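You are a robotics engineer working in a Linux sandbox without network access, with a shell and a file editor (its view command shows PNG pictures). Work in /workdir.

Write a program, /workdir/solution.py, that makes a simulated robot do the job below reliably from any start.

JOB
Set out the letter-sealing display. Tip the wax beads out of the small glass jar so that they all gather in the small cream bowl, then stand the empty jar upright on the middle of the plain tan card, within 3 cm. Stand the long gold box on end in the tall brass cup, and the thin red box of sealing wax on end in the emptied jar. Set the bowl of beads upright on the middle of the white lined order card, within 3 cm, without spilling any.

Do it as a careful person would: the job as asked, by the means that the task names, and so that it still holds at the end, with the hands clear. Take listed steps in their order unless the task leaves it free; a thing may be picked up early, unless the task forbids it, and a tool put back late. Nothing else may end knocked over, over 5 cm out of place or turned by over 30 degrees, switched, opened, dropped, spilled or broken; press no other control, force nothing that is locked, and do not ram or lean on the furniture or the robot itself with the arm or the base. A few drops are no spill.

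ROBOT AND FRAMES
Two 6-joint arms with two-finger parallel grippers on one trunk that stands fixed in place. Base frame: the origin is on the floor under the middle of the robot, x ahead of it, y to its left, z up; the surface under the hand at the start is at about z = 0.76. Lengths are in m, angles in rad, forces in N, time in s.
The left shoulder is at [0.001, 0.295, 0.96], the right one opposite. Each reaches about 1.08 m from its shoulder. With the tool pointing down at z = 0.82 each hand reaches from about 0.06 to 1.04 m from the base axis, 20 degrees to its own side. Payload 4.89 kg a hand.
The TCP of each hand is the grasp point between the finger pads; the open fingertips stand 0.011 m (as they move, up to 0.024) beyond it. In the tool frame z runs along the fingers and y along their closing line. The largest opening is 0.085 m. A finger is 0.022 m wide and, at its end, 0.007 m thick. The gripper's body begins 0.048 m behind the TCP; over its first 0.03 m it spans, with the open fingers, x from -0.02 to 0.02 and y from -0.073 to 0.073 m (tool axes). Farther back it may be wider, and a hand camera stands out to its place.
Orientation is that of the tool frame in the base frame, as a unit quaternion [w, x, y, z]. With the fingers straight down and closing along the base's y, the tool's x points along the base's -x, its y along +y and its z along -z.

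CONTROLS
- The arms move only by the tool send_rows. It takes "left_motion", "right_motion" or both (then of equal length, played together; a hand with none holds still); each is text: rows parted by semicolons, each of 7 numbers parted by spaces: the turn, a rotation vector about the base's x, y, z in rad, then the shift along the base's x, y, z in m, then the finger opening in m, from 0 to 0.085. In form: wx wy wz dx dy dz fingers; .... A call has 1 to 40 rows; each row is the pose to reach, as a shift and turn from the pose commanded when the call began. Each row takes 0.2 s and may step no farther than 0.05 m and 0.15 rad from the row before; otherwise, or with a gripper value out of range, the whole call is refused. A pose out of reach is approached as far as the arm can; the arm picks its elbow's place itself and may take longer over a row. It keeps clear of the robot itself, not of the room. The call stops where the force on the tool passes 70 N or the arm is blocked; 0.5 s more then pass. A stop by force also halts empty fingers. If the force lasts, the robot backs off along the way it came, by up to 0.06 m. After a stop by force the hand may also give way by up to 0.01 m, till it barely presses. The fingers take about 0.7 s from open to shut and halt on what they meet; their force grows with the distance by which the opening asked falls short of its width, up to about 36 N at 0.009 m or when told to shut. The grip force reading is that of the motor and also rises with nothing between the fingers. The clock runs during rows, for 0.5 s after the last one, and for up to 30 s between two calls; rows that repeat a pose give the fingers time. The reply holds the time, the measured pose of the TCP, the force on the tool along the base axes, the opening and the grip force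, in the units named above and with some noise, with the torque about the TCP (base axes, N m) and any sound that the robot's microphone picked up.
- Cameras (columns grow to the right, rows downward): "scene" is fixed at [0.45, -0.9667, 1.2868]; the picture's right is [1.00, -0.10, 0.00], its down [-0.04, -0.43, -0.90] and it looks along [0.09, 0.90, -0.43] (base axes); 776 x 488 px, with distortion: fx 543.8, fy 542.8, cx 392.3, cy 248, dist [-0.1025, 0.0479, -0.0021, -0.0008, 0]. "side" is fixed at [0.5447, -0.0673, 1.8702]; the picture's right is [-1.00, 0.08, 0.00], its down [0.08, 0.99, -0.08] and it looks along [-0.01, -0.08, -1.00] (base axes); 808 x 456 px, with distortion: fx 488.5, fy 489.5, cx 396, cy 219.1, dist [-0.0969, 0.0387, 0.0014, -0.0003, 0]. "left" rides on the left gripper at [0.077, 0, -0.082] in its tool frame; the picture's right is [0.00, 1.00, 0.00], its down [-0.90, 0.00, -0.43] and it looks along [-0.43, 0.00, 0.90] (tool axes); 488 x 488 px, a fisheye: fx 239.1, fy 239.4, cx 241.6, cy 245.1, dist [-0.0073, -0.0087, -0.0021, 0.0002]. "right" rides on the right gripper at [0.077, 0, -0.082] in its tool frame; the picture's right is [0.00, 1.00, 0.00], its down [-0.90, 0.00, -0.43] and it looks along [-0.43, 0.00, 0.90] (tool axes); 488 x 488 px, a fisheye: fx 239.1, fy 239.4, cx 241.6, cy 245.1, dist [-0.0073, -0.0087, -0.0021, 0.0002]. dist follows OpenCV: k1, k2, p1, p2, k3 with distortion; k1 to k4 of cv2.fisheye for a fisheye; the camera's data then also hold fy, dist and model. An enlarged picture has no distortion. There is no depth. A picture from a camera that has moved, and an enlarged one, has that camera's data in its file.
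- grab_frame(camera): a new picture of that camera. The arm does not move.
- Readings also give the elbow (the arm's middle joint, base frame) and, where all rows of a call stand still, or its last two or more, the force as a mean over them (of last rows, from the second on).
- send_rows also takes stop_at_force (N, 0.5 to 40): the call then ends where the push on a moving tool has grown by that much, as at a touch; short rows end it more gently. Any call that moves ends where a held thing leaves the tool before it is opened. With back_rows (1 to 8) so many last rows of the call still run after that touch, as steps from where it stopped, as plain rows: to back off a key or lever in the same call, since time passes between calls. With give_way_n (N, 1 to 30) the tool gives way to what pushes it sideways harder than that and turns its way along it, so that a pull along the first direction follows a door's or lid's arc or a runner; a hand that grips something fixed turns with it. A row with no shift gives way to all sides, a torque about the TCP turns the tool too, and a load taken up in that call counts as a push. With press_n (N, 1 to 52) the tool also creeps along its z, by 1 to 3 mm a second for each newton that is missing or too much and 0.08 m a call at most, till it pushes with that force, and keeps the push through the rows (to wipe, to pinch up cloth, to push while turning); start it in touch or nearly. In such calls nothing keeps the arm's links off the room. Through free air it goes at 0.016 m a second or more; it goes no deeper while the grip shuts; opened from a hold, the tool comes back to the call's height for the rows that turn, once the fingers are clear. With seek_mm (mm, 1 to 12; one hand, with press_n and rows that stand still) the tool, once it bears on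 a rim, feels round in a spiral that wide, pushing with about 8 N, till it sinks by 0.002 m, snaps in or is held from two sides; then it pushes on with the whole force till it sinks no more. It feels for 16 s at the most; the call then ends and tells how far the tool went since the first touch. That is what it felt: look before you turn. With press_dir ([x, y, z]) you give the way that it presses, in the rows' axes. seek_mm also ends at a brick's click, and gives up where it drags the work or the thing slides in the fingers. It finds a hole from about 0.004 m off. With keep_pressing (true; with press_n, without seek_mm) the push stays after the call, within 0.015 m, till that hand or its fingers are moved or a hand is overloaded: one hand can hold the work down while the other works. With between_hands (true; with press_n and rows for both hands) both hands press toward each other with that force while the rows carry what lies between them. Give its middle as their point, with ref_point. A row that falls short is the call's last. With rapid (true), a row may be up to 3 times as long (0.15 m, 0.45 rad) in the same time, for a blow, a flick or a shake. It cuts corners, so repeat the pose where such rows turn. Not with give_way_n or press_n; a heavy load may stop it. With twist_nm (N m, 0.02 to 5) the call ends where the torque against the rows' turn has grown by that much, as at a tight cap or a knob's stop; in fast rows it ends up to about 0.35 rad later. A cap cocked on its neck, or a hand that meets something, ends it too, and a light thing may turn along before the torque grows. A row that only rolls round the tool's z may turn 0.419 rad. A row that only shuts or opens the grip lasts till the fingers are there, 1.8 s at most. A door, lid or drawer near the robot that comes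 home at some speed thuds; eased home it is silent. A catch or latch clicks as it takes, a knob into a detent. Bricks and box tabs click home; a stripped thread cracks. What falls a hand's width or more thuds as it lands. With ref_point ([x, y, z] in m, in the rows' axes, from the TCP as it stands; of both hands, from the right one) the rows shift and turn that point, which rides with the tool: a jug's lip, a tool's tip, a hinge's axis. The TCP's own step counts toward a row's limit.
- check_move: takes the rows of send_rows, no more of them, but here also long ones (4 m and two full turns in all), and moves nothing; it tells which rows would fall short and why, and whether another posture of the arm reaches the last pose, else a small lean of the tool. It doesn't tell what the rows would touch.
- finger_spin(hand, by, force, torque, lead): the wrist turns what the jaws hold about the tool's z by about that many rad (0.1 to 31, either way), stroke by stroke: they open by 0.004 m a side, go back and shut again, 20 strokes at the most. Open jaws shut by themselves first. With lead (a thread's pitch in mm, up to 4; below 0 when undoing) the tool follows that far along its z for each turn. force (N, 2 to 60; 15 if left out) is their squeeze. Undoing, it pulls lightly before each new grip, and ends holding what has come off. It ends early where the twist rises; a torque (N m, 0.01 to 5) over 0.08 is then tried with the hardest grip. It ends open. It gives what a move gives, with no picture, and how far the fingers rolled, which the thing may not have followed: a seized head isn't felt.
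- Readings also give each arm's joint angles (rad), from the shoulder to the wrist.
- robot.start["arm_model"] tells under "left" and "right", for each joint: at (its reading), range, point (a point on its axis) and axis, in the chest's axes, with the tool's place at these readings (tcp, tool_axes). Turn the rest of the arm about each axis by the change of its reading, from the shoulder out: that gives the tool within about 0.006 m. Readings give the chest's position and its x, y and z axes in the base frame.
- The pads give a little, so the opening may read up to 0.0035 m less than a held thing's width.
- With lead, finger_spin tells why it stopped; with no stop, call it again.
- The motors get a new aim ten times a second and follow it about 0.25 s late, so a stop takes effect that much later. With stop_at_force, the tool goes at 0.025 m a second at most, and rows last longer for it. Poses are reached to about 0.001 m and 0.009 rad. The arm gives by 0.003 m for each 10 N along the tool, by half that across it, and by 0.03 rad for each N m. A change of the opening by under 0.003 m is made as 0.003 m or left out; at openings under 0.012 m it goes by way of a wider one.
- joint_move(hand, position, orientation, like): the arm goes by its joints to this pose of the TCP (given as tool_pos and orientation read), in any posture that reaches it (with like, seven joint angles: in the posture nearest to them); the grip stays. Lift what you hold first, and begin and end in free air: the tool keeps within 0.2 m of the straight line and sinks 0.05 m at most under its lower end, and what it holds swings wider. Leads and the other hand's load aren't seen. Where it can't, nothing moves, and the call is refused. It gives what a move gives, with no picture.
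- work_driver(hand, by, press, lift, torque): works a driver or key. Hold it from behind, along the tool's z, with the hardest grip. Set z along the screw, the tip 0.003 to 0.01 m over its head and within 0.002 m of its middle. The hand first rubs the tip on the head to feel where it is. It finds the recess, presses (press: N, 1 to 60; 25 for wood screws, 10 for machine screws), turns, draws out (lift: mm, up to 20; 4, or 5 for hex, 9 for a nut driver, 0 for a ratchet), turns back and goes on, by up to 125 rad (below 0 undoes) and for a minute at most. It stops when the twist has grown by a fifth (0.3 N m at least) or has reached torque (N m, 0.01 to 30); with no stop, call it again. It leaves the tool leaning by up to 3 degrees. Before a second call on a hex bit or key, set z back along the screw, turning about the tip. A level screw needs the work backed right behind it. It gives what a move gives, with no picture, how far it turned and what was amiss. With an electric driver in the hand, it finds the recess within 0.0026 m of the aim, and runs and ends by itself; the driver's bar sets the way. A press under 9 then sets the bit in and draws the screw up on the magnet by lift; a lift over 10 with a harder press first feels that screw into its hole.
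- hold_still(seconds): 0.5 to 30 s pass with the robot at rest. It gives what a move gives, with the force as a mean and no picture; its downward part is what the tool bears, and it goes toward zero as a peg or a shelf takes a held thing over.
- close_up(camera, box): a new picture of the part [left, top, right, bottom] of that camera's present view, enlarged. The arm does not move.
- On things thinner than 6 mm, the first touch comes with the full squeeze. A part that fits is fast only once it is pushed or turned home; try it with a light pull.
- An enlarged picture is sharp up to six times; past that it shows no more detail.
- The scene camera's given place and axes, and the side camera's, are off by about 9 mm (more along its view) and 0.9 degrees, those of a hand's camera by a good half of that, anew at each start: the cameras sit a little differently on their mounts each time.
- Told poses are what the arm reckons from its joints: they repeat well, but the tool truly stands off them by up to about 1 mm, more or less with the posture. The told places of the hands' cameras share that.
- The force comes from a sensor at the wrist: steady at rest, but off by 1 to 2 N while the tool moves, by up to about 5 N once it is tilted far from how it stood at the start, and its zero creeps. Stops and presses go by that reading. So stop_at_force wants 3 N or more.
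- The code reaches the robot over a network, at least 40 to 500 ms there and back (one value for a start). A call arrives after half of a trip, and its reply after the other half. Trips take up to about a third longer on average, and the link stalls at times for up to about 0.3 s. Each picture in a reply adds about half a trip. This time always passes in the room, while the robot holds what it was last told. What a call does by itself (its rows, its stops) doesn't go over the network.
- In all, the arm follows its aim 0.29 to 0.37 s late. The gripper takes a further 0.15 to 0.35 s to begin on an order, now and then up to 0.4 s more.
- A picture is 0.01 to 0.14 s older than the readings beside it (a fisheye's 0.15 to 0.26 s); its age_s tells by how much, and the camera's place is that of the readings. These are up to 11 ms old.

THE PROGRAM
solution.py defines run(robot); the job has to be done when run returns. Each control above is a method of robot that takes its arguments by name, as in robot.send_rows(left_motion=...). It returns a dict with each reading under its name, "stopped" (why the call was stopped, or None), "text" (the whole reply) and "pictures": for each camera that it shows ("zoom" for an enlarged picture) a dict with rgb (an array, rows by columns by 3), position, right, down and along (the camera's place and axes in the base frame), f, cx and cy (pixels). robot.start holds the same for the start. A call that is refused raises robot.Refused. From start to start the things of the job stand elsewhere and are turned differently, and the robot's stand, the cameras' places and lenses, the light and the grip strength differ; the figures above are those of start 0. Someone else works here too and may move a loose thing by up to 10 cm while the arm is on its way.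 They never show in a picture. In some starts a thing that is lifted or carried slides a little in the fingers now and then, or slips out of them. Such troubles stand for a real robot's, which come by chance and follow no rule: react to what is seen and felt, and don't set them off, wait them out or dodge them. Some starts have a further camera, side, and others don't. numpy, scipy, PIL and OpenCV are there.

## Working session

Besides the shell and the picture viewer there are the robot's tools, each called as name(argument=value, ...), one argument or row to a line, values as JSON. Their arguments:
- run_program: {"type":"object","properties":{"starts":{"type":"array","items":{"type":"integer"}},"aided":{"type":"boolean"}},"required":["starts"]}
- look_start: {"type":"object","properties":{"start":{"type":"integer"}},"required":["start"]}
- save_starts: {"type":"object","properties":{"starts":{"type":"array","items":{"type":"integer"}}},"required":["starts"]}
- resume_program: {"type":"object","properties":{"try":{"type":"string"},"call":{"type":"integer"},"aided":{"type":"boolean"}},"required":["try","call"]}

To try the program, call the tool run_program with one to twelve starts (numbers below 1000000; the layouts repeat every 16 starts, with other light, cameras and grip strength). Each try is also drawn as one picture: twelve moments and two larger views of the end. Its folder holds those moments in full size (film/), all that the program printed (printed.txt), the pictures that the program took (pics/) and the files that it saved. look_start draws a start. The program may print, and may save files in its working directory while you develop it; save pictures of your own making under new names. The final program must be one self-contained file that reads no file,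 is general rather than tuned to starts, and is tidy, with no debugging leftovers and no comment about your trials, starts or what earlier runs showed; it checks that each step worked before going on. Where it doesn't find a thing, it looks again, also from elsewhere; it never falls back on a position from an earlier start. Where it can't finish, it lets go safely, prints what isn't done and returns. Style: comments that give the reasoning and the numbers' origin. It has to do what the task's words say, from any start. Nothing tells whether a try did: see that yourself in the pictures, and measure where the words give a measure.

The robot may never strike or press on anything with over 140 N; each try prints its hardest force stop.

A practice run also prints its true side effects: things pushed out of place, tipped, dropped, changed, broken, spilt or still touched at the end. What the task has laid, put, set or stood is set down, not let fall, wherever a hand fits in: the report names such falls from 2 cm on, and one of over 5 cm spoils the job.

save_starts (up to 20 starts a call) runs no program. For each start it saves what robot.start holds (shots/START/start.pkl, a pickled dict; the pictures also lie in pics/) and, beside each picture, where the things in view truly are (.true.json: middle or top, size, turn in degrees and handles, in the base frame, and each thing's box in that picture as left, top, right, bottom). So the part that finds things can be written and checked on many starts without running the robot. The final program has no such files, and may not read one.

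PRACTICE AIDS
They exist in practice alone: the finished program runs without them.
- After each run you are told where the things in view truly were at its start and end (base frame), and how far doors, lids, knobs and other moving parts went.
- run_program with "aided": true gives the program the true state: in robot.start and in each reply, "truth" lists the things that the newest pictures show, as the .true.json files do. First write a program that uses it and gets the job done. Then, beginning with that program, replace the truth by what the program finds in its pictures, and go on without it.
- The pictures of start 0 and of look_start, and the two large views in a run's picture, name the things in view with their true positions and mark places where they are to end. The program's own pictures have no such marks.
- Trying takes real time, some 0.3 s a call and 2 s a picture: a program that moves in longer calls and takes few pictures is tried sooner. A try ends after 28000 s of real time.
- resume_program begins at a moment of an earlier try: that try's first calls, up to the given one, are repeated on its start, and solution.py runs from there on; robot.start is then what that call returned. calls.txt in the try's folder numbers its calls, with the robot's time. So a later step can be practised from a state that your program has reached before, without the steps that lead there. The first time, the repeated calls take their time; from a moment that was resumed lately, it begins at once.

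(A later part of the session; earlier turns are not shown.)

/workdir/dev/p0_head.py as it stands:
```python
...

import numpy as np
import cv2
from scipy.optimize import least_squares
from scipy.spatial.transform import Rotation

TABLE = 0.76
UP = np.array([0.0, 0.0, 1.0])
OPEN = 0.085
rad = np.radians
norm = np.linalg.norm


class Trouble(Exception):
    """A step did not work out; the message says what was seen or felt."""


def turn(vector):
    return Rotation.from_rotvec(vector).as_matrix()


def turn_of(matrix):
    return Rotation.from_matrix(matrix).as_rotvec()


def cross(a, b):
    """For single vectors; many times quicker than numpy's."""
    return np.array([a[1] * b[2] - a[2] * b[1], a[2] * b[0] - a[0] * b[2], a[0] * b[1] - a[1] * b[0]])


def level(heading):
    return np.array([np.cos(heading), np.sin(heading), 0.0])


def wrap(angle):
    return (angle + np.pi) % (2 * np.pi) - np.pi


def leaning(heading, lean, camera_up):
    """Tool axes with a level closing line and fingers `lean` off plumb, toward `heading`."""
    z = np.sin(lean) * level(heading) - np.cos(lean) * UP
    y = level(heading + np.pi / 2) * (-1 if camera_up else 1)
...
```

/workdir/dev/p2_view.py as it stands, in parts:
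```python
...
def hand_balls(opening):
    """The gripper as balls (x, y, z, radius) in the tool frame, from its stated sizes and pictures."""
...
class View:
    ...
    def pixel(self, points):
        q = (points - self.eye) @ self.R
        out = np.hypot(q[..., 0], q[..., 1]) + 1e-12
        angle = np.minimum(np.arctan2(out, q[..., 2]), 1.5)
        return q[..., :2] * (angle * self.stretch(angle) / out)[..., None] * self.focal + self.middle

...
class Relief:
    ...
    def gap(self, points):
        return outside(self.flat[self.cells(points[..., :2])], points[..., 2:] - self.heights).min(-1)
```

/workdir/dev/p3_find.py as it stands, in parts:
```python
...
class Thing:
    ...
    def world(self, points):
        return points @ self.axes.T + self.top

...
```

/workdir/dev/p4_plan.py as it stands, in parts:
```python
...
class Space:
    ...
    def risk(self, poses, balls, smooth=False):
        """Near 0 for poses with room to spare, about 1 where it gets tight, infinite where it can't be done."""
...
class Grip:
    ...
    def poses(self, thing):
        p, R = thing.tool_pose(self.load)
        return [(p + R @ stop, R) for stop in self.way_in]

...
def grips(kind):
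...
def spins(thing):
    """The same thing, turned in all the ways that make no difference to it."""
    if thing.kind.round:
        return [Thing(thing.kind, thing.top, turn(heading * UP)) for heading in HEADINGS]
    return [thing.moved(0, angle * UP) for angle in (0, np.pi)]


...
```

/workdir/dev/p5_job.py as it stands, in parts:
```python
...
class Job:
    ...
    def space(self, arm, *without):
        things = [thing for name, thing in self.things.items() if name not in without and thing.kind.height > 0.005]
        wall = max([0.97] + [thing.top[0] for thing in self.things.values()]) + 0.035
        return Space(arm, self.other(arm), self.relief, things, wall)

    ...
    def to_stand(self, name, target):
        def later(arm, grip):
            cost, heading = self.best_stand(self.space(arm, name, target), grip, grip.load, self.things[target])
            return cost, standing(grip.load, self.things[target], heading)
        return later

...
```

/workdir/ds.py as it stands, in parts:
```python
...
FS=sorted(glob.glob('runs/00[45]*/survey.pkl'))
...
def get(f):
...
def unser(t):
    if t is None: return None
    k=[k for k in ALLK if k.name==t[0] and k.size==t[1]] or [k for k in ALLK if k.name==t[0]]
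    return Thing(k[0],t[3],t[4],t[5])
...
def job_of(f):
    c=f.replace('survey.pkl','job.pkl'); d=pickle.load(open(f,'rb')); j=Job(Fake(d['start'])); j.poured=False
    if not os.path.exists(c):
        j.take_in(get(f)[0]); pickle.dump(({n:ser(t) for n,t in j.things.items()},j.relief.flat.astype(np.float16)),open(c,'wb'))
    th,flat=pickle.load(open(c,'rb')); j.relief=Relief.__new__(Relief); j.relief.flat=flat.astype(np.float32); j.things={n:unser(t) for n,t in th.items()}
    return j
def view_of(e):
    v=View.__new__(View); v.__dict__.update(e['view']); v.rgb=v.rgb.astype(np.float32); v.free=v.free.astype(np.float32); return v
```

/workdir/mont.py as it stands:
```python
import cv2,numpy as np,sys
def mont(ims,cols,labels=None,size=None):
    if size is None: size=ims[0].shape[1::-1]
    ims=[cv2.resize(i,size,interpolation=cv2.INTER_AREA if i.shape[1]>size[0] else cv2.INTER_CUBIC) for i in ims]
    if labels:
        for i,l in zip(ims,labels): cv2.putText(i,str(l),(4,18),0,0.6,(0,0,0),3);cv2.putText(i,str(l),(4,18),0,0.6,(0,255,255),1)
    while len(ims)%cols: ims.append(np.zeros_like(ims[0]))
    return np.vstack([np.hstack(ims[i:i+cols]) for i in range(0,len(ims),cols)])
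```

run_program(
  starts=[0],
  aided=true,
)

```text
start 0: the program ran to its end; ended at 272 s after 138 calls; force stops 0; side effects: none; picture: runs/008_start0/film.png
truly, at the start (base frame, m): wax bead jar middle [0.408, -0.303, 0.802], turned 60.0 degrees; small bowl middle [0.336, -0.167, 0.784], turned 78.0 degrees; kraft card middle [0.55, 0.03, 0.76], turned -93.0 degrees; gold sticker box middle [0.867, 0.083, 0.775], turned -92.0 degrees; brass cup top [1.024, -0.077, 0.764], turned -90.0 degrees; sealing wax box middle [0.887, -0.027, 0.783], turned 8.0 degrees; bead jar top [0.408, -0.303, 0.764], turned 60.0 degrees; order card middle [0.75, -0.205, 0.76], turned -88.0 degrees; sticker pack middle [0.546, 0.245, 0.817], turned -90.0 degrees; sticker pack middle [0.574, 0.25, 0.819], turned -90.0 degrees; sticker pack middle [0.588, 0.255, 0.821], turned -90.0 degrees; sticker pack middle [0.632, 0.232, 0.825], turned -90.0 degrees; ink pad middle [0.59, -0.23, 0.768], turned -90.0 degrees; sticker pack middle [0.616, 0.248, 0.817], turned -90.0 degrees; sticker pack middle [0.602, 0.263, 0.817], turned -90.0 degrees; backing card middle [0.59, -0.36, 0.761], turned -92.0 degrees
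truly, at the end (base frame, m): wax bead jar middle [0.549, 0.03, 0.803], turned 34.0 degrees; small bowl middle [0.335, -0.165, 0.784], turned 77.0 degrees; kraft card middle [0.55, 0.03, 0.76], turned -93.0 degrees; gold sticker box middle [1.027, -0.079, 0.814], turned 90.0 degrees; brass cup top [1.022, -0.077, 0.764], turned -90.0 degrees; sealing wax box middle [0.887, -0.037, 0.783], turned 7.0 degrees; bead jar top [0.549, 0.03, 0.765], turned 34.0 degrees; order card middle [0.75, -0.205, 0.76], turned -88.0 degrees; self inking stamp middle [0.87, -0.18, 0.808], turned -90.0 degrees; wooden stamp block middle [0.943, 0.0, 0.77], turned -89.0 degrees; stamp frame middle [0.87, -0.18, 0.781], slid to -0.0 (shut 0.0, open 0.014); brass cup middle [1.022, -0.077, 0.81], turned -90.0 degrees; greeting card box middle [0.749, -0.048, 0.793], turned -90.0 degrees; greeting card box middle [0.749, -0.048, 0.771], turned -90.0 degrees; list pad middle [1.043, -0.169, 0.836], turned -90.0 degrees; black ink pen middle [0.98, 0.084, 0.836], turned -91.0 degrees
truly, parts that move: stamp frame slides from 0 (shut) to 14 (open) mm: -0 at the start, -0 to -0 on the way, -0 at the end; postal scale tare button slides from 0 (shut) to 2 (open) mm: -0 at the start, -0 to -0 on the way, -0 at the end; top pink notebook cover turns from 0 (shut) to 180 (open) degrees: -0 at the start, -0 to -0 on the way, -0 at the end
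Not done: the right arm stopped: stopped in row 8 (right hand): the held thing left the tool; the commanded pose is now the measured one
```

```bash
cd /workdir && cat runs/008_start0/log.txt; cat > lv.py <<'E'
from ds import *
def draw(e,size=400,mask=True):
    v=view_of(e); im=v.rgb[...,::-1].copy()
    if mask: im*=(.65+.35*v.free[...,None])
    k=size/488; im=cv2.resize(im.astype(np.uint8),(size,size),interpolation=cv2.INTER_CUBIC)
    for key,col in(('prior',(255,0,255)),('thing',(0,255,0))):
        t=unser(e[key])
        if t is not None:
            for u in v.pixel(t.world(t.kind.outline)): 
                u=((u+.5)*k-.5); 
                if 0<=u[0]<size-1 and 0<=u[1]<size-1: im[int(u[1]+.5),int(u[0]+.5)]=col
    return im
def load(r): return pickle.load(open(glob.glob(f'runs/*{r}/log.pkl')[-1],'rb'))
if __name__=='__main__':
    L=load(sys.argv[1]); sel=eval(sys.argv[2]) if len(sys.argv)>2 else None; size=int(sys.argv[3]) if len(sys.argv)>3 else 350
    seen=set(); E=[]
    for e in L:
        if (sel is None or e['n'] in sel) and (e['n'] not in seen or sel is not None and len(sel)<7): E.append(e); seen.add(e['n'])
    cv2.imwrite('v/a.png',mont([draw(e,size) for e in E],1760//size,['%d %s'%(e['n'],e['what']) for e in E]))
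E
python lv.py 008_start0
```

```text
#58 t96 found jar [ 0.407  -0.3028  0.8025] 1.00 err[-1.0 0.2 0.5] tilt 0
#58 t96 found bowl [ 0.3364 -0.1656  0.7845] 1.00 err[0.4 1.4 0.5] tilt 0
#58 t96 found cup [ 1.0238 -0.0784  0.764 ] 0.98 err[-0.2 -1.4 0.0] tilt None
#58 t96 found tan card [0.5487 0.0307 0.7605] 1.00 err[-1.3 0.7 0.5] tilt 0
#58 t96 found order card [ 0.7494 -0.2039  0.7605] 1.00 err[-0.6 1.1 0.5] tilt 0
#58 t96 found gold box [0.8657 0.083  0.7755] 1.00 err[-1.3 0.0 0.5] tilt 0
#58 t96 found red box [ 0.885  -0.0268  0.783 ] 1.00 err[-2.0 0.2 0.0] tilt 0
#58 t96 grasp jar cost 0.93 right head 156 lean 60 open 0.085 [ 0.4116 -0.3049  0.812 ]
#63 t121 spot jar [ 0.4082 -0.3032  0.8025] 1.00 err[0.2 -0.2 0.5] tilt 0
#66 t124 spot jar [ 0.4084 -0.3032  0.8025] 1.00 err[0.4 -0.2 0.5] tilt 0
#68 t131 width 0.0635 35.9
#70 t132 held glass jar [ 0.408  -0.3034  0.8021] 1.00 err[0.0 -0.4 0.1] tilt 0 d[-0.2 0.1 -0.1] turn 0.2
#73 t136 held glass jar [ 0.4084 -0.3032  0.8234] 1.00 err[0.4 -0.2 -0.6] tilt 0 d[-0.2 0.1 -0.2] turn 0.1
#73 t136 pour 0.3315 108.0000
#76 t140 held glass jar [ 0.3702 -0.2691  0.8259] 0.99 err[0.2 -2.1 -0.1] tilt 0 d[0.3 -1.0 0.2] turn 1.6
#76 t140 spot bowl [ 0.3359 -0.1682  0.7845] 0.90 err[-0.1 -1.2 0.5] tilt 0
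#79 t146 held glass jar [ 0.3596 -0.2425  0.841 ] 0.88 err[-0.4 -1.5 0.0] tilt 44 d[0.0 -0.1 -0.7] turn 0.4
#79 t146 spot bowl [ 0.3359 -0.1675  0.7845] 1.00 err[-0.1 -0.5 0.5] tilt 0
#82 t156 held glass jar [ 0.3543 -0.2257  0.8439] 0.60 err[0.3 -3.7 -2.1] tilt 84 d[0.8 -2.6 -3.1] turn 1.7
#85 t166 held glass jar [ 0.3416 -0.1857  0.8705] 0.68 err[-2.4 5.3 4.5] tilt 122 d[-3.0 9.1 4.7] turn 6.3
#88 t174 held glass jar [ 0.3669 -0.2638  0.8248] 0.99 err[-0.1 -1.8 -0.2] tilt 9 d[-2.1 6.4 -1.2] turn 8.4
#88 t174 stand 0.5543 132.0000
#91 t182 held glass jar [0.5478 0.0306 0.8277] 0.76 err[-0.2 -0.4 -0.3] tilt 1 d[-0.7 0.7 -0.1] turn 1.9
#94 t188 STOP send_rows stopped in row 10 (right hand): the force on the tool changed by as much as was asked; the commanded pose now lies on the row's line, as far along as the tool got
#94 t188 down stopped in row 10 (right hand): the force on the tool changed by as much as was asked; the commanded pose now lies on the row's line, as far along as the tool got hang 0.0000 height 0.0003 [ 2.2 -0.1  0.2]
#96 t189 held glass jar [0.549  0.0297 0.8037] 0.92 err[0.0 -0.3 -0.3] tilt 1 d[0.2 -0.3 0.1] turn 0.7
#100 t196 left jar [0.5486 0.0307 0.804 ] 0.92 err[-0.4 0.7 1.0] tilt 0
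#100 t196 grasp gold box cost 4.67 right head -2 lean 36 open 0.052 [0.8237 0.0844 0.798 ]
#104 t208 spot gold box [0.8653 0.0832 0.7755] 0.98 err[-1.7 0.2 0.5] tilt 0
#107 t211 spot gold box [0.8654 0.0832 0.7755] 0.78 err[-1.6 0.2 0.5] tilt 0
#109 t217 width 0.0373 35.3
#111 t219 held gold box [0.8654 0.0827 0.7744] 1.00 err[-1.6 -0.3 -0.6] tilt 0 d[1.7 -0.0 -1.8] turn 2.2
#114 t224 held gold box [0.8495 0.0836 0.8863] 0.38 err[-0.5 -0.4 -2.7] tilt 0 d[1.4 -0.0 -0.7] turn 2.3
#114 t224 stand 1.9224 180.0000
#117 t231 held gold box [ 1.0331 -0.0794  0.9267] 0.65 err[2.1 0.6 -1.3] tilt 92 d[1.9 -0.0 -1.8] turn 3.1
#117 t231 spot cup [ 1.0245 -0.0764  0.764 ] 0.81 err[0.5 0.6 -46.0] tilt 0
#120 t242 down None hang 0.0048 height 0.0048 [ 1.2 -1.9  0.9]
#122 t243 held gold box [ 1.0277 -0.0775  0.8167] 0.05 err[-2.3 0.5 -4.3] tilt 89 d[-4.7 0.0 -2.5] turn 3.1
#126 t251 left gold box [ 1.0325 -0.0764  0.8188] 0.65 err[5.5 2.6 4.8] tilt 90
#126 t251 grasp red box cost 1.75 right head 98 lean 22 open 0.028 [ 0.8912 -0.0724  0.8048]
#130 t259 spot red box [ 0.8864 -0.0273  0.783 ] 1.00 err[-0.6 -0.3 0.0] tilt 0
#133 t263 spot red box [ 0.8863 -0.0272  0.783 ] 1.00 err[-0.7 -0.2 0.0] tilt 0
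#135 t268 width 0.0140 35.4
#137 t270 held red box [ 0.8861 -0.0276  0.7828] 0.86 err[0.1 -0.6 -0.2] tilt 0 d[-0.1 0.7 -0.4] turn 0.6
#138 t272 STOP send_rows stopped in row 8 (right hand): the held thing left the tool; the commanded pose is now the measured one
#138 t272 end
```

View /workdir/v/a.png

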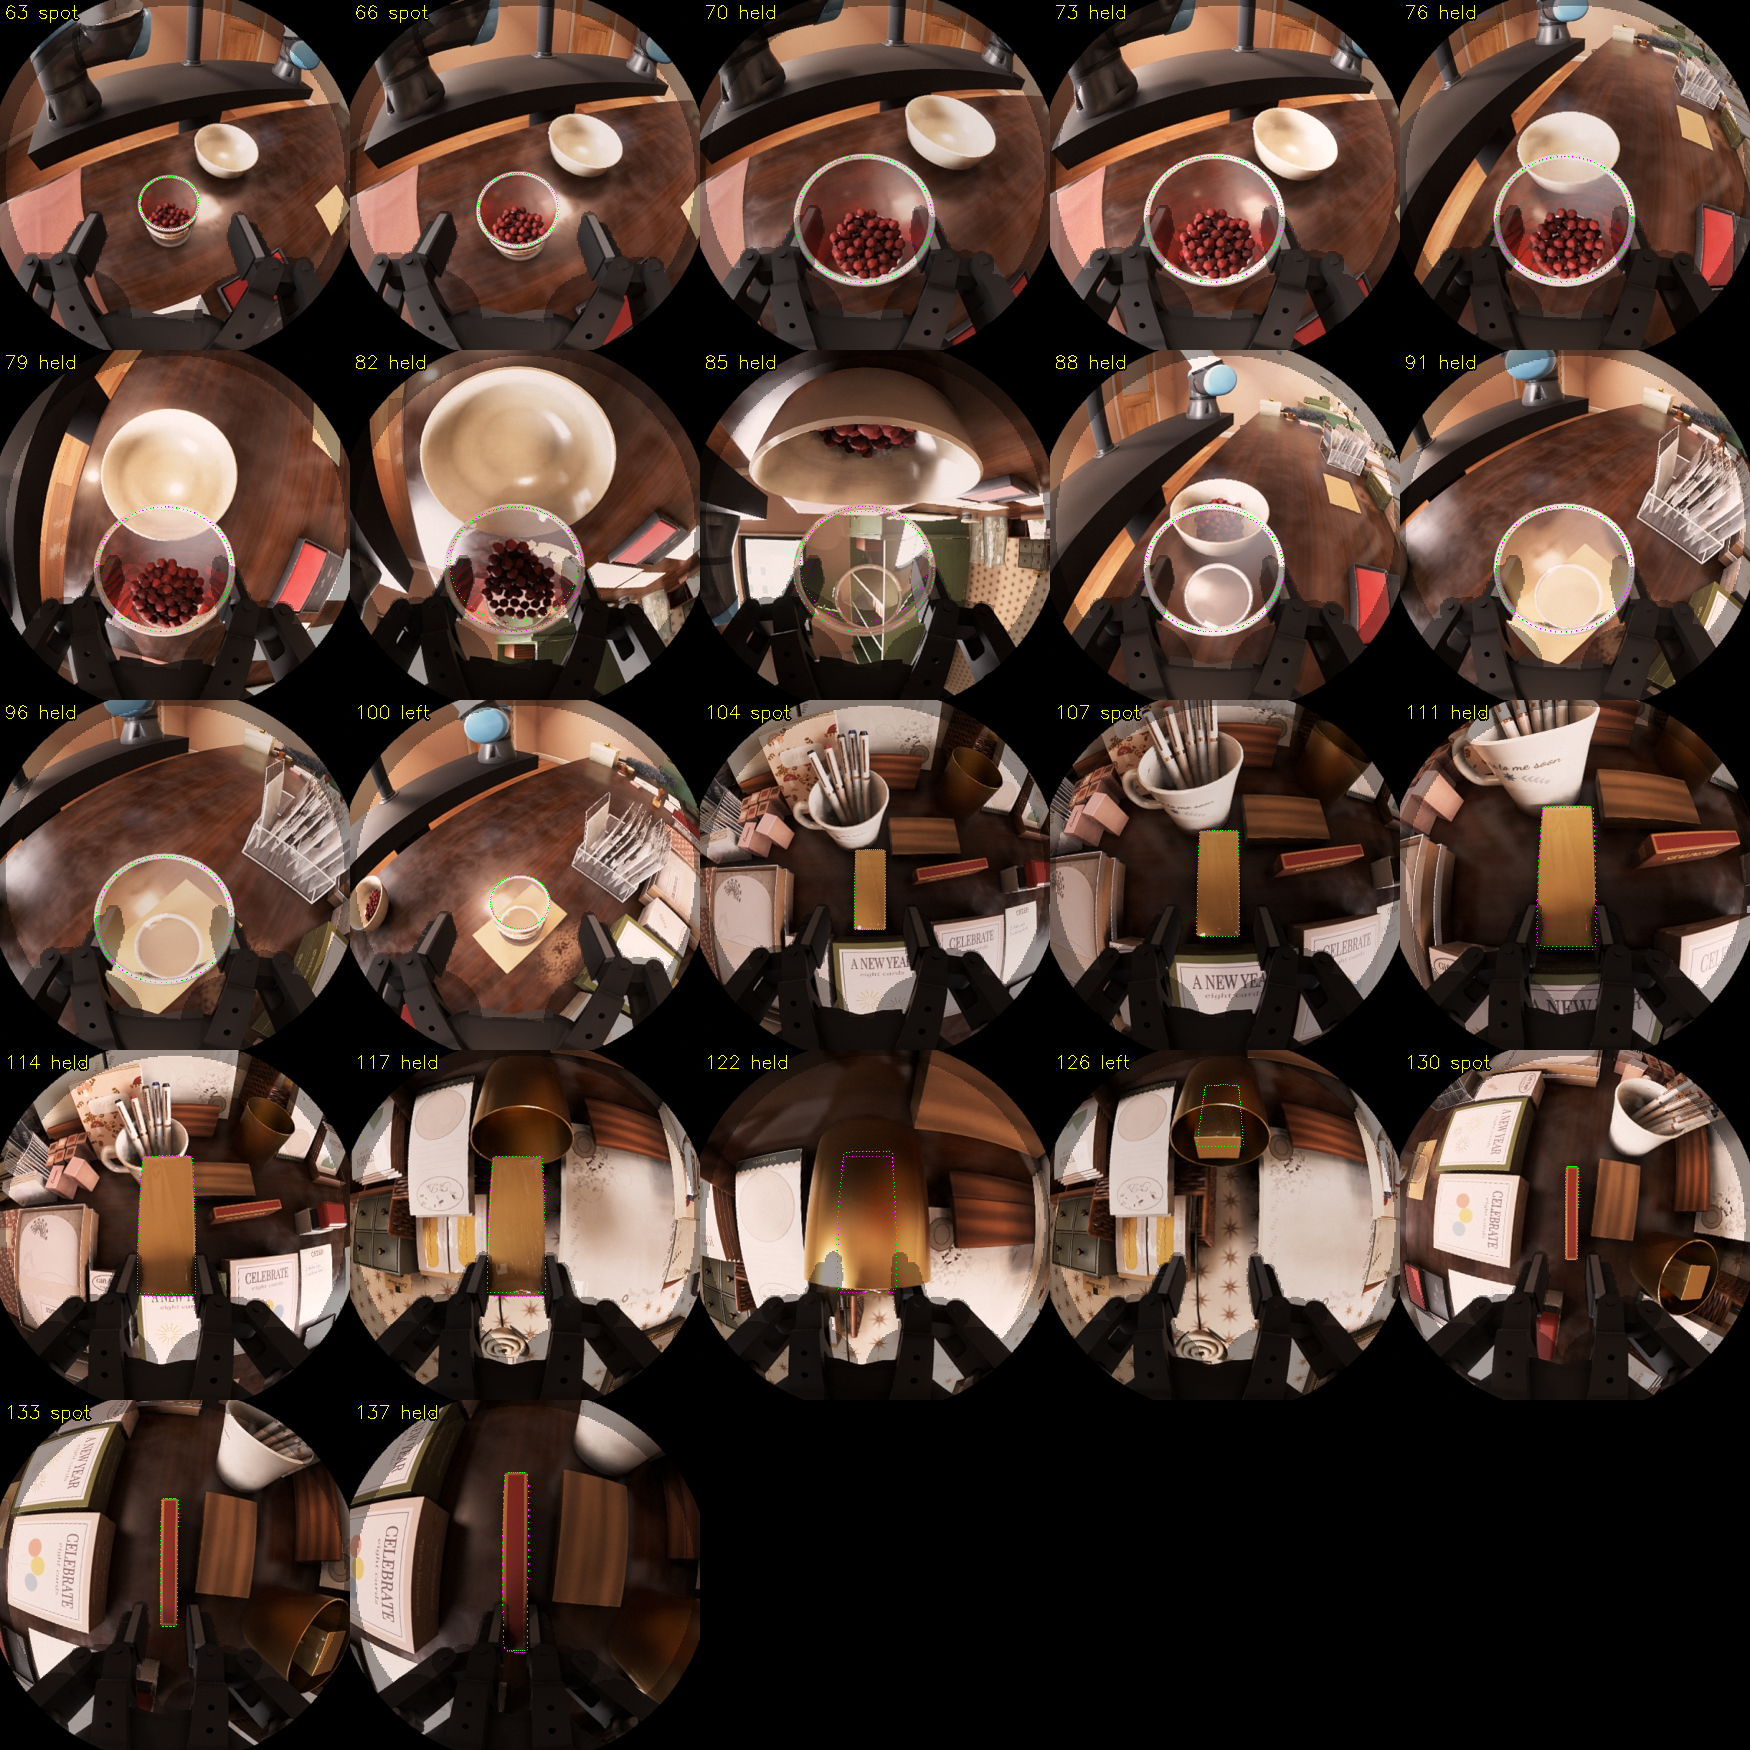

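```bash
cd /workdir && tail -5 runs/008_start0/calls.txt | cut -c1-250; cat dev/p0_head.py dev/p2_view.py dev/p3_find.py dev/p1_arm.py > solution.py; cat >> solution.py <<'E'
def run(robot):
    print(list(robot.start))
    for k in range(9):
        r=robot.send_rows(right_motion="0 0 0 0 0 0.008 0.004")
        g=robot.grab_frame(camera='right'); t=[t for t in g['truth'] if t['name']=='sealing wax box']
        print(k,r['time'],r['stopped'],r['right_width'],r['right_grip_force'],r['right_wrist_force'],r['right_tool_pos'][2],[(x['centre'],x['tilt']) for x in t])
    print(r['text'])
E
```

```text
134 266.6 s send_rows
135 268.4 s send_rows
136 269.6 s hold_still
137 269.7 s grab_frame
138 272.2 s send_rows
```

resume_program(
  try="008_start0",
  call=137,
  aided=true,
)

```text
start 0: the program ran to its end; ended at 282 s after 18 calls; force stops 0; side effects: none; picture: runs/009_start0/film.png
truly, at the start (base frame, m): wax bead jar middle [0.408, -0.303, 0.802], turned 60.0 degrees; small bowl middle [0.336, -0.167, 0.784], turned 78.0 degrees; kraft card middle [0.55, 0.03, 0.76], turned -93.0 degrees; gold sticker box middle [0.867, 0.083, 0.775], turned -92.0 degrees; brass cup top [1.024, -0.077, 0.764], turned -90.0 degrees; sealing wax box middle [0.887, -0.027, 0.783], turned 8.0 degrees; bead jar top [0.408, -0.303, 0.764], turned 60.0 degrees; order card middle [0.75, -0.205, 0.76], turned -88.0 degrees; sticker pack middle [0.546, 0.245, 0.817], turned -90.0 degrees; sticker pack middle [0.574, 0.25, 0.819], turned -90.0 degrees; sticker pack middle [0.588, 0.255, 0.821], turned -90.0 degrees; sticker pack middle [0.632, 0.232, 0.825], turned -90.0 degrees; ink pad middle [0.59, -0.23, 0.768], turned -90.0 degrees; sticker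 pack middle [0.616, 0.248, 0.817], turned -90.0 degrees; sticker pack middle [0.602, 0.263, 0.817], turned -90.0 degrees; backing card middle [0.59, -0.36, 0.761], turned -92.0 degrees
truly, at the end (base frame, m): wax bead jar middle [0.549, 0.03, 0.803], turned 34.0 degrees; small bowl middle [0.335, -0.165, 0.784], turned 77.0 degrees; kraft card middle [0.55, 0.03, 0.76], turned -93.0 degrees; gold sticker box middle [1.027, -0.079, 0.814], turned 90.0 degrees; brass cup top [1.022, -0.077, 0.764], turned -90.0 degrees; sealing wax box middle [0.888, -0.032, 0.783], turned 8.0 degrees; bead jar top [0.549, 0.03, 0.765], turned 34.0 degrees; order card middle [0.75, -0.205, 0.76], turned -88.0 degrees; self inking stamp middle [0.87, -0.18, 0.808], turned -90.0 degrees; wooden stamp block middle [0.943, 0.0, 0.77], turned -89.0 degrees; stamp frame middle [0.87, -0.18, 0.781], slid to -0.0 (shut 0.0, open 0.014); brass cup middle [1.022, -0.077, 0.81], turned -90.0 degrees; greeting card box middle [0.749, -0.048, 0.793], turned -90.0 degrees; greeting card box middle [0.749, -0.048, 0.771], turned -90.0 degrees; list pad middle [1.043, -0.169, 0.836], turned -90.0 degrees; black ink pen middle [0.98, 0.084, 0.836], turned -91.0 degrees
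truly, parts that move: stamp frame slides from 0 (shut) to 14 (open) mm: -0 at the start, -0 to -0 on the way, -0 at the end; postal scale tare button slides from 0 (shut) to 2 (open) mm: -0 at the start, -0 to -0 on the way, -0 at the end; top pink notebook cover turns from 0 (shut) to 180 (open) degrees: -0 at the start, -0 to -0 on the way, -0 at the end
['stopped', 'text', 'time', 'left_tool_pos', 'left_orientation', 'left_wrist_force', 'left_wrist_torque', 'left_width', 'left_grip_force', 'left_joint angles', 'left_elbow', 'right_tool_pos', 'right_orientation', 'right_wrist_force', 'right_wrist_torque', 'right_width', 'right_grip_force', 'right_joint angles', 'right_elbow', 'chest position', 'chest axes', 'taken', 'truth', 'pictures', 'arm_model']
0 270.9 None 0.014 35.3 [1.8, -1.2, -1.8] 0.8123 [([0.886, -0.027, 0.79], 0)]
1 272.1 None 0.014 35.8 [0.9, -1.9, -1.6] 0.821 [([0.886, -0.027, 0.799], 0)]
2 273.4 None 0.014 35.8 [2.2, -0.8, -2.0] 0.8289 [([0.886, -0.027, 0.806], 0)]
3 275.0 stopped in row 1 (right hand): the held thing left the tool; the commanded pose is now the measured one 0.004 0.0 [1.6, -0.8, -0.7] 0.8372 [([0.888, -0.032, 0.783], 0)]
4 276.3 None 0.004 0.1 [1.6, -1.2, -1.7] 0.8449 [([0.888, -0.032, 0.783], 0)]
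5 277.6 None 0.004 0.0 [1.2, -0.8, -1.3] 0.853 [([0.888, -0.032, 0.783], 0)]
6 278.9 None 0.004 0.1 [1.1, -0.5, -1.2] 0.8609 [([0.888, -0.032, 0.783], 0)]
7 280.2 None 0.004 0.0 [1.0, -0.9, -1.4] 0.869 [([0.888, -0.032, 0.783], 0)]
8 281.5 None 0.004 0.1 [1.3, -0.8, -2.2] 0.8772 [([0.888, -0.032, 0.783], 0)]
time: 281.5
left_tool_pos: [0.3604, 0.5201, 1.1502]
left_orientation: [-0.002, -0.001, 1.0, 0.001]
left_wrist_force: [-0.2, 0.1, 0.0]
left_wrist_torque: [0.02, -0.05, 0.0]
left_width: 0.0851
left_grip_force: 0.1
left_joint angles: [-0.756, -0.49, 0.0, 1.915, 1.422, 1.574, -0.754]
left_elbow: [-0.0811, 0.2782, 1.3351]
right_tool_pos: [0.8921, -0.0732, 0.8772]
right_orientation: [-0.145, 0.646, 0.74, 0.12]
right_wrist_force: [1.3, -0.8, -2.2]
right_wrist_torque: [0.2, 0.15, 0.05]
right_width: 0.004
right_grip_force: 0.1
right_joint angles: [0.145, 1.131, 0.0, 0.538, 1.663, 1.19, 1.578]
right_elbow: [0.4401, -0.358, 1.141]
right joints allow a turn about the tool's z of: [1.396, -4.538]
chest position: [-0.0001, 0.0001, 0.9598]
chest axes: [[1.0, 0.0, 0.0], [0.0, 1.0, 0.0], [0.0, 0.0, 1.0]]
```

```bash
cd /workdir && cat > t10.py <<'E'
from ds import *
L=pickle.load(open('runs/008_start0/log.pkl','rb')); T=L[-1]['truth']
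for n,t in T.items():
    if any(k in n for k in('greeting','gift','stamp','mug','cup','bead','box','rack','organ')): print(n,t.get('centre',t.get('top')),t['size'],t['yaw'])
for f in FS:
    j=job_of(f); tan=j.things['tan card'].top.round(2)
    out=[]
    for y in(-.09,-.05,.03,.07):
        x=np.arange(.3,.2,-.0005); P=np.column_stack([tan[0]+x,0*x+tan[1]+y,0*x+.795]); g=j.relief.gap(P); out.append(x[np.argmax(g<0)])
    print(f.split('/')[1][9:],np.round(out,4))
j=job_of([f for f in FS if 'start14' in f][0]); t=j.things['gold box']
for arm in j.arms:
  sp=j.space(arm,'gold box')
  for s in spins(t):
    best=[]
    for g in grips(t.kind):
        sp.last=None; r=sp.risk(g.poses(s),hand_balls(g.opening))
        if sp.last: best.append((round(sp.last[1].min()*1000,1),int(sp.last[1].argmin()),round(r,1),round(j.to_stand('gold box','cup')(arm,g)[0],1)))
    print(arm.side,s.axes[:2,0],sorted(best)[-4:])
E
python t10.py
```

```text
wax bead jar [0.549, 0.03, 0.803] [0.064, 0.064, 0.085] 34.0
gold sticker box [1.027, -0.079, 0.814] [0.038, 0.1, 0.031] 90.0
brass cup [1.022, -0.077, 0.81] [0.086, 0.086, 0.1] -90.0
sealing wax box [0.886, -0.027, 0.783] [0.014, 0.108, 0.046] 7.0
bead jar [0.549, 0.03, 0.765] [0.044, 0.044] 34.0
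greeting card box [0.749, -0.048, 0.771] [0.114, 0.14, 0.022] -90.0
self inking stamp [0.87, -0.18, 0.808] [0.07, 0.04, 0.072] -90.0Traceback (most recent call last):
  File "/workdir/t10.py", line 4, in <module>
    if any(k in n for k in('greeting','gift','stamp','mug','cup','bead','box','rack','organ')): print(n,t.get('centre',t.get('top')),t['size'],t['yaw'])
                                                                                                                                     ~^^^^^^^^
KeyError: 'size'
```

```bash
cd /workdir && cat build.py && wc -l dev/*.py && cat dev/p0_head.py dev/p2_view.py
```

```text
import re,sys
s=''.join(open(f'dev/{f}.py').read() for f in ['p0_head','p2_view','p3_find','p1_arm','p4_plan','p5_job'])
if 'final' in sys.argv: s=re.sub(r' *#DBG\n.*?#END\n','',s,flags=re.S)
else: s+=open('dev/dbg.py').read()
open('solution.py','w').write(s); compile(s,'solution.py','exec'); print(s.count('\n'),'lines')
   37 dev/base0.py
   53 dev/dbg.py
   19 dev/e1.py
   30 dev/e2.py
   20 dev/e3.py
   45 dev/p0_head.py
  132 dev/p1_arm.py
  232 dev/p2_view.py
  255 dev/p3_find.py
  198 dev/p4_plan.py
  337 dev/p5_job.py
 1358 total
from itertools import combinations, product

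import numpy as np
import cv2
from scipy.optimize import least_squares
from scipy.spatial.transform import Rotation

TABLE = 0.76
UP = np.array([0.0, 0.0, 1.0])
OPEN = 0.085
rad = np.radians
norm = np.linalg.norm


class Trouble(Exception):
    """A step did not work out; the message says what was seen or felt."""


def turn(vector):
    return Rotation.from_rotvec(vector).as_matrix()


def turn_of(matrix):
    return Rotation.from_matrix(matrix).as_rotvec()


def cross(a, b):
    """For single vectors; many times quicker than numpy's."""
    return np.array([a[1] * b[2] - a[2] * b[1], a[2] * b[0] - a[0] * b[2], a[0] * b[1] - a[1] * b[0]])


def level(heading):
    return np.array([np.cos(heading), np.sin(heading), 0.0])


def wrap(angle):
    return (angle + np.pi) % (2 * np.pi) - np.pi


def leaning(heading, lean, camera_up):
    """Tool axes with a level closing line and fingers `lean` off plumb, toward `heading`."""
    z = np.sin(lean) * level(heading) - np.cos(lean) * UP
    y = level(heading + np.pi / 2) * (-1 if camera_up else 1)
    return np.column_stack([cross(y, z), y, z])


# ---------------------------------------------------------------- the hand's shape

def tip_reach(opening):
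    """How far the fingertips stand beyond the TCP: they swing on a 57.5 mm link (11 to 24 mm)."""
    return np.sqrt(0.0575 ** 2 - (opening / 2 - 0.0055) ** 2) - 0.033


def hand_balls(opening):
    """The gripper as balls (x, y, z, radius) in the tool frame, from its stated sizes and pictures."""
    tip, half = tip_reach(opening), opening / 2
    pad = [(x, 0.0035, s, 0.0035) for x in (-0.0075, 0, 0.0075) for s in np.arange(0.0035, 0.035, 0.007)]
    # From 6.5 mm above the tip a bracket, 7 mm thick, backs the pad; it ends in the pins of the linkage.
    bracket = [(x, 0.0105, s, 0.0035) for x in (-0.0035, 0.0035) for s in np.arange(0.01, 0.04, 0.007)]
    pins = [(x, y, s, 0.006) for x in (-0.008, 0, 0.008) for y, s in ((0.007, 0.045), (0.016, 0.048), (0.025, 0.051))]
    side = [(x, half + y, tip - s, radius) for x, y, s, radius in pad + bracket + pins]
    side += [(0, half / 2 + 0.038, -0.052, 0.015), (0, half / 2 + 0.012, -0.05, 0.018), (0, 0.048, -0.08, 0.021)]
    middle = [(0, 0, -0.082, 0.03), (0, 0, -0.118, 0.04), (0, 0, -0.155, 0.04), (0, 0, -0.195, 0.045),
              (-0.04, 0, -0.103, 0.024), (0.08, 0, -0.102, 0.022)]
    return np.array(side + [(x, -y, z, r) for x, y, z, r in side] + middle)


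def placed(balls, p, R):
    return np.column_stack([balls[:, :3] @ R.T + p, balls[:, 3]])


NO_BALLS = np.zeros((0, 4))


# ---------------------------------------------------------------- pictures

def camera_pose(picture):
    u, _, vt = np.linalg.svd(np.column_stack([picture["right"], picture["down"], picture["along"]]))
    return np.array(picture["position"], float), u @ vt


class View:
    """One picture of a hand's fisheye camera."""

    def __init__(self, picture, camera_in_tool, mount, opening):
        self.rgb = picture["rgb"].astype(np.float32)
        self.told = camera_pose(picture)
        self.tool_axes = self.told[1] @ camera_in_tool[1].T
        self.tool_at = self.told[0] - self.tool_axes @ camera_in_tool[0]
        self.focal = np.array([picture["f"], picture.get("fy", picture["f"])])
        self.middle = np.array([picture["cx"], picture["cy"]])
        self.bend = np.array(picture["dist"])
        self.hand = hand_balls(opening)[:-1]
        self.set_mount(mount)
        self.mask()

    def set_mount(self, mount):
        """Correct the told pose by a turn and a shift in the camera's own axes."""
        self.R = self.told[1] @ turn(mount[:3])
        self.eye = self.told[0] + self.told[1] @ mount[3:]

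    def mask(self, load=None):
        """Mark the pixels that show the room: not the lens's rim, the gripper or a load in it."""
        rows, columns = self.rgb.shape[:2]
        grid = np.dstack(np.meshgrid(np.arange(0.5, columns, 2), np.arange(0.5, rows, 2)))
        hiding = np.vstack([self.hand, load.balls(0.008, 0.003) if load else NO_BALLS])
        balls = placed(hiding, self.tool_at - self.eye, self.tool_axes)
        edge = np.sqrt(np.maximum(norm(balls[:, :3], axis=1) ** 2 - (balls[:, 3] + 0.002) ** 2, 0))
        free = np.all(self.own_ray(grid) @ (balls[:, :3] @ self.R).T < edge, axis=-1)
        free &= norm(grid - [columns / 2, rows / 2], axis=-1) < 0.485 * columns
        self.free = cv2.resize(free.astype(np.float32), (columns, rows), interpolation=cv2.INTER_NEAREST)

    def stretch(self, angle):
        a2, k = angle * angle, self.bend
        return 1 + a2 * (k[0] + a2 * (k[1] + a2 * (k[2] + a2 * k[3])))

    def pixel(self, points):
        q = (points - self.eye) @ self.R
        out = np.hypot(q[..., 0], q[..., 1]) + 1e-12
        angle = np.minimum(np.arctan2(out, q[..., 2]), 1.5)
        return q[..., :2] * (angle * self.stretch(angle) / out)[..., None] * self.focal + self.middle

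    def own_ray(self, pixels):
        m = (np.asarray(pixels, float) - self.middle) / self.focal
        out = np.hypot(m[..., 0], m[..., 1]) + 1e-12
        angle = np.arctan(out)
        for _ in range(6):
            angle = out / self.stretch(angle)
        return np.concatenate([m * (np.sin(angle) / out)[..., None], np.cos(angle)[..., None]], -1)

    def at_pixels(self, pixels, blur=0.0):
        """Colours at a 2-d array of pixel places, and whether each shows the room."""
        image = cv2.GaussianBlur(self.rgb, (0, 0), blur) if blur > 0.3 else self.rgb
        u, v = (np.ascontiguousarray(pixels[..., k], np.float32) for k in (0, 1))
        return cv2.remap(image, u, v, cv2.INTER_LINEAR), cv2.remap(self.free, u, v, cv2.INTER_LINEAR) > 0.99

    def colours(self, points):
        return self.at_pixels(self.pixel(points))

    def plan(self, grid, z):
        """The picture redrawn from straight above, true to scale for whatever lies at height z."""
        coarse = np.dstack([grid.coarse, np.full(grid.coarse.shape[:2], z)])
        pixels = cv2.resize(self.pixel(coarse).astype(np.float32), grid.shape[::-1])
        rgb, free = self.at_pixels(pixels, 0.4 * grid.cell * self.focal[0] / max(self.eye[2] - z, 0.08))
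        free[:3], free[-3:], free[:, :3], free[:, -3:] = False, False, False, False
        return rgb, free


class Grid:
    """Square cells on the table; rows run along x, columns along y."""

    def __init__(self, low, high, cell):
        self.cell = cell
        blocks = np.ceil((np.array(high) - low) / (4 * cell)).astype(int)
        self.shape = tuple(4 * blocks)
        lay = lambda n, size: np.dstack(np.meshgrid(*[low[k] + (np.arange(n[k]) + 0.5) * size for k in (0, 1)],
                                                    indexing="ij"))
        self.xy, self.coarse = lay(self.shape, cell), lay(blocks, 4 * cell)

    def distance(self, place):
        return np.hypot(self.xy[..., 0] - place[0], self.xy[..., 1] - place[1]).astype(np.float32)


def calibrate(views):
    """Find how a hand's camera really sits: rays to the same mark in two pictures have to meet."""
    sift, marks, pairs = cv2.SIFT_create(contrastThreshold=0.015), [], []
    for view in views:
        room = cv2.erode(view.free, np.ones((21, 21))).astype(np.uint8)
        keys, looks = sift.detectAndCompute(view.rgb.mean(2).astype(np.uint8), room)
        if len(keys) < 10:
            raise Trouble("a hand's camera shows nothing to go by")
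        # OpenCV's SIFT reports places a quarter pixel too far right and down.
        marks.append((view.own_ray(np.array([k.pt for k in keys]) - 0.25), np.sqrt(looks / looks.sum(1)[:, None])))
    for i, j in combinations(range(len(views)), 2):
        alike = marks[i][1] @ marks[j][1].T
        best = alike.argmax(1)
        gaps = 1 + np.partition(-alike, 1, axis=1)[:, :2]
        good = (alike.argmax(0)[best] == np.arange(len(best))) & (gaps[:, 0] < 0.72 * gaps[:, 1])
        pairs += [(i, j, *marks[i][0][k], *marks[j][0][best[k]]) for k in np.nonzero(good)[0]]
    pairs = np.array(pairs)
    first, second = pairs[:, :2].T.astype(int)

    def misses(mount):
        for view in views:
            view.set_mount(mount)
        axes, eyes = np.array([v.R for v in views]), np.array([v.eye for v in views])
        a = np.einsum("nij,nj->ni", axes[first], pairs[:, 2:5])
        b = np.einsum("nij,nj->ni", axes[second], pairs[:, 5:8])
        base, n = eyes[second] - eyes[first], np.cross(a, b)
        size = norm(n, axis=1) + 1e-9
        along_a, along_b = ((np.cross(base, ray) * n).sum(1) / size ** 2 for ray in (b, a))
        return (base * n).sum(1) / size / np.hypot(along_a, along_b), eyes[first, 2] + along_a * a[:, 2]

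    # A match is good to about half a pixel (0.002 rad); mounts are off by up to about 0.02 rad and 0.02 m.
    mount = np.zeros(6)
    for limit in (0.06, 0.015, 0.006, 0.004):
        miss, height = misses(mount)
        kept = (abs(miss) < limit) & (abs(height - TABLE - 0.1) < 0.15)
        if kept.sum() < 100:
            raise Trouble("too few marks to calibrate a hand's camera")
        mount = least_squares(lambda m: np.concatenate([misses(m)[0][kept] / 0.002, m / 0.03]), mount,
                              loss="soft_l1", f_scale=limit / 0.008, x_scale=0.01).x
    for view in views:
        view.set_mount(mount)
        view.mask()
    return mount


def outside(across, along):
    """Signed distance to a corner, from the signed distances to its two faces."""
    return np.hypot(np.maximum(across, 0), np.maximum(along, 0)) + np.minimum(np.maximum(across, along), 0)


class Relief:
    """What stands on the table besides the job's things: each cell at the height where all views agree."""

    grid = Grid((0.16, -0.56), (1.12, 0.56), 0.0025)
    heights = np.arange(TABLE, TABLE + 0.18, 0.005)

    def __init__(self, views, things):
        layer, sure = self.sweep(views)
        points = np.dstack([self.grid.xy, self.heights[layer]])
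        for thing in things:
            around, over = thing.beside(points), points[..., 2] - thing.top[2]
            if thing.kind.round:
                sure &= (around > 0.012) | ((around > 0) & (over > 0.02))
            elif thing.kind.height > 0.005:
                sure &= (around > 0.008) | ((around > -0.003) & (over > 0.008))
        # Chance matches are single cells, or specks of under a square centimetre that stand all alone.
        shifts = list(product(range(-3, 4), repeat=2))
        sure &= sum(np.roll(sure, s, (0, 1)) & (abs(np.roll(layer, s, (0, 1)) - layer) <= 1) for s in shifts) >= 7
        sure &= cv2.boxFilter(sure.astype(np.float32), -1, (25, 25), normalize=False) >= 24
        way_to = lambda cells: cv2.distanceTransform((~cells).astype(np.uint8), cv2.DIST_L2, 5).clip(0, 200)
        solid = [sure & (layer >= k) for k in range(len(self.heights))]
        # The matching window draws every outline at least 3 mm too fat.
        self.flat = np.dstack([way_to(cells) - way_to(~cells) for cells in solid]) * self.grid.cell + 0.003

    def cells(self, places):
        index = np.rint((places - self.grid.xy[0, 0]) / self.grid.cell).astype(int)
        return tuple(np.clip(index[..., k], 0, self.grid.shape[k] - 1) for k in (0, 1))

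    def sweep(self, views):
        """For each cell the index of its best height, and whether something is sure to be there."""
        grid, heights = self.grid, self.heights
        mean = lambda image: cv2.blur(image, (5, 5))
        near = [grid.distance(view.eye) < 0.33 for view in views]
        agree = []
        for z in heights:
            total, squares, count = (np.zeros(grid.shape, np.float32) for _ in range(3))
            for view, close in zip(views, near):
                rgb, free = view.plan(grid, z)
                seen = close & (cv2.erode(free.astype(np.uint8), np.ones((7, 7))) > 0)
                grey = np.sqrt(0.5 * (rgb[..., 0] + rgb[..., 1]))
                detail = grey - mean(grey)
                detail *= seen / np.sqrt(np.abs(mean(detail * detail)) + 0.15 ** 2)
                total, squares, count = total + detail, squares + detail * detail, count + seen
            # Mean correlation over all pairs of views; few views agree by chance, so they count for less.
            agree.append((total * total - squares) / (count * (count - 1) + 10))
        scores = np.array([mean(layer) for layer in agree])
        layer, best = scores.argmax(0), scores.max(0)
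        # Near the cameras the views overlap less and chance matches are more common.
        least = np.interp(heights[layer], (TABLE + 0.11, TABLE + 0.17), (0.23, 0.36))
        sure = (best > least) & (np.take_along_axis(np.array(agree), layer[None], 0)[0] > least) & (layer >= 2)
        # A ghost is made of edges that lie elsewhere: along its lines of sight there is a better match.
        points = np.column_stack([grid.xy[sure], heights[layer[sure]]])
        votes, voters = 0, 0
        for view, close in zip(views, near):
            along = (heights - view.eye[2]) / (points[:, 2:] - view.eye[2])
            rows, columns = self.cells(view.eye[:2] + along[..., None] * (points[:, None, :2] - view.eye[:2]))
            rival = scores[np.arange(len(heights)), rows, columns].max(1)
            voter = close[sure] & view.colours(points[None])[1][0]
            votes, voters = votes + (voter & (rival < best[sure] + 0.03)), voters + voter
        sure[sure] = (votes >= 3) & (2 * votes > voters)
        return layer, sure

    def gap(self, points):
        return outside(self.flat[self.cells(points[..., :2])], points[..., 2:] - self.heights).min(-1)
```

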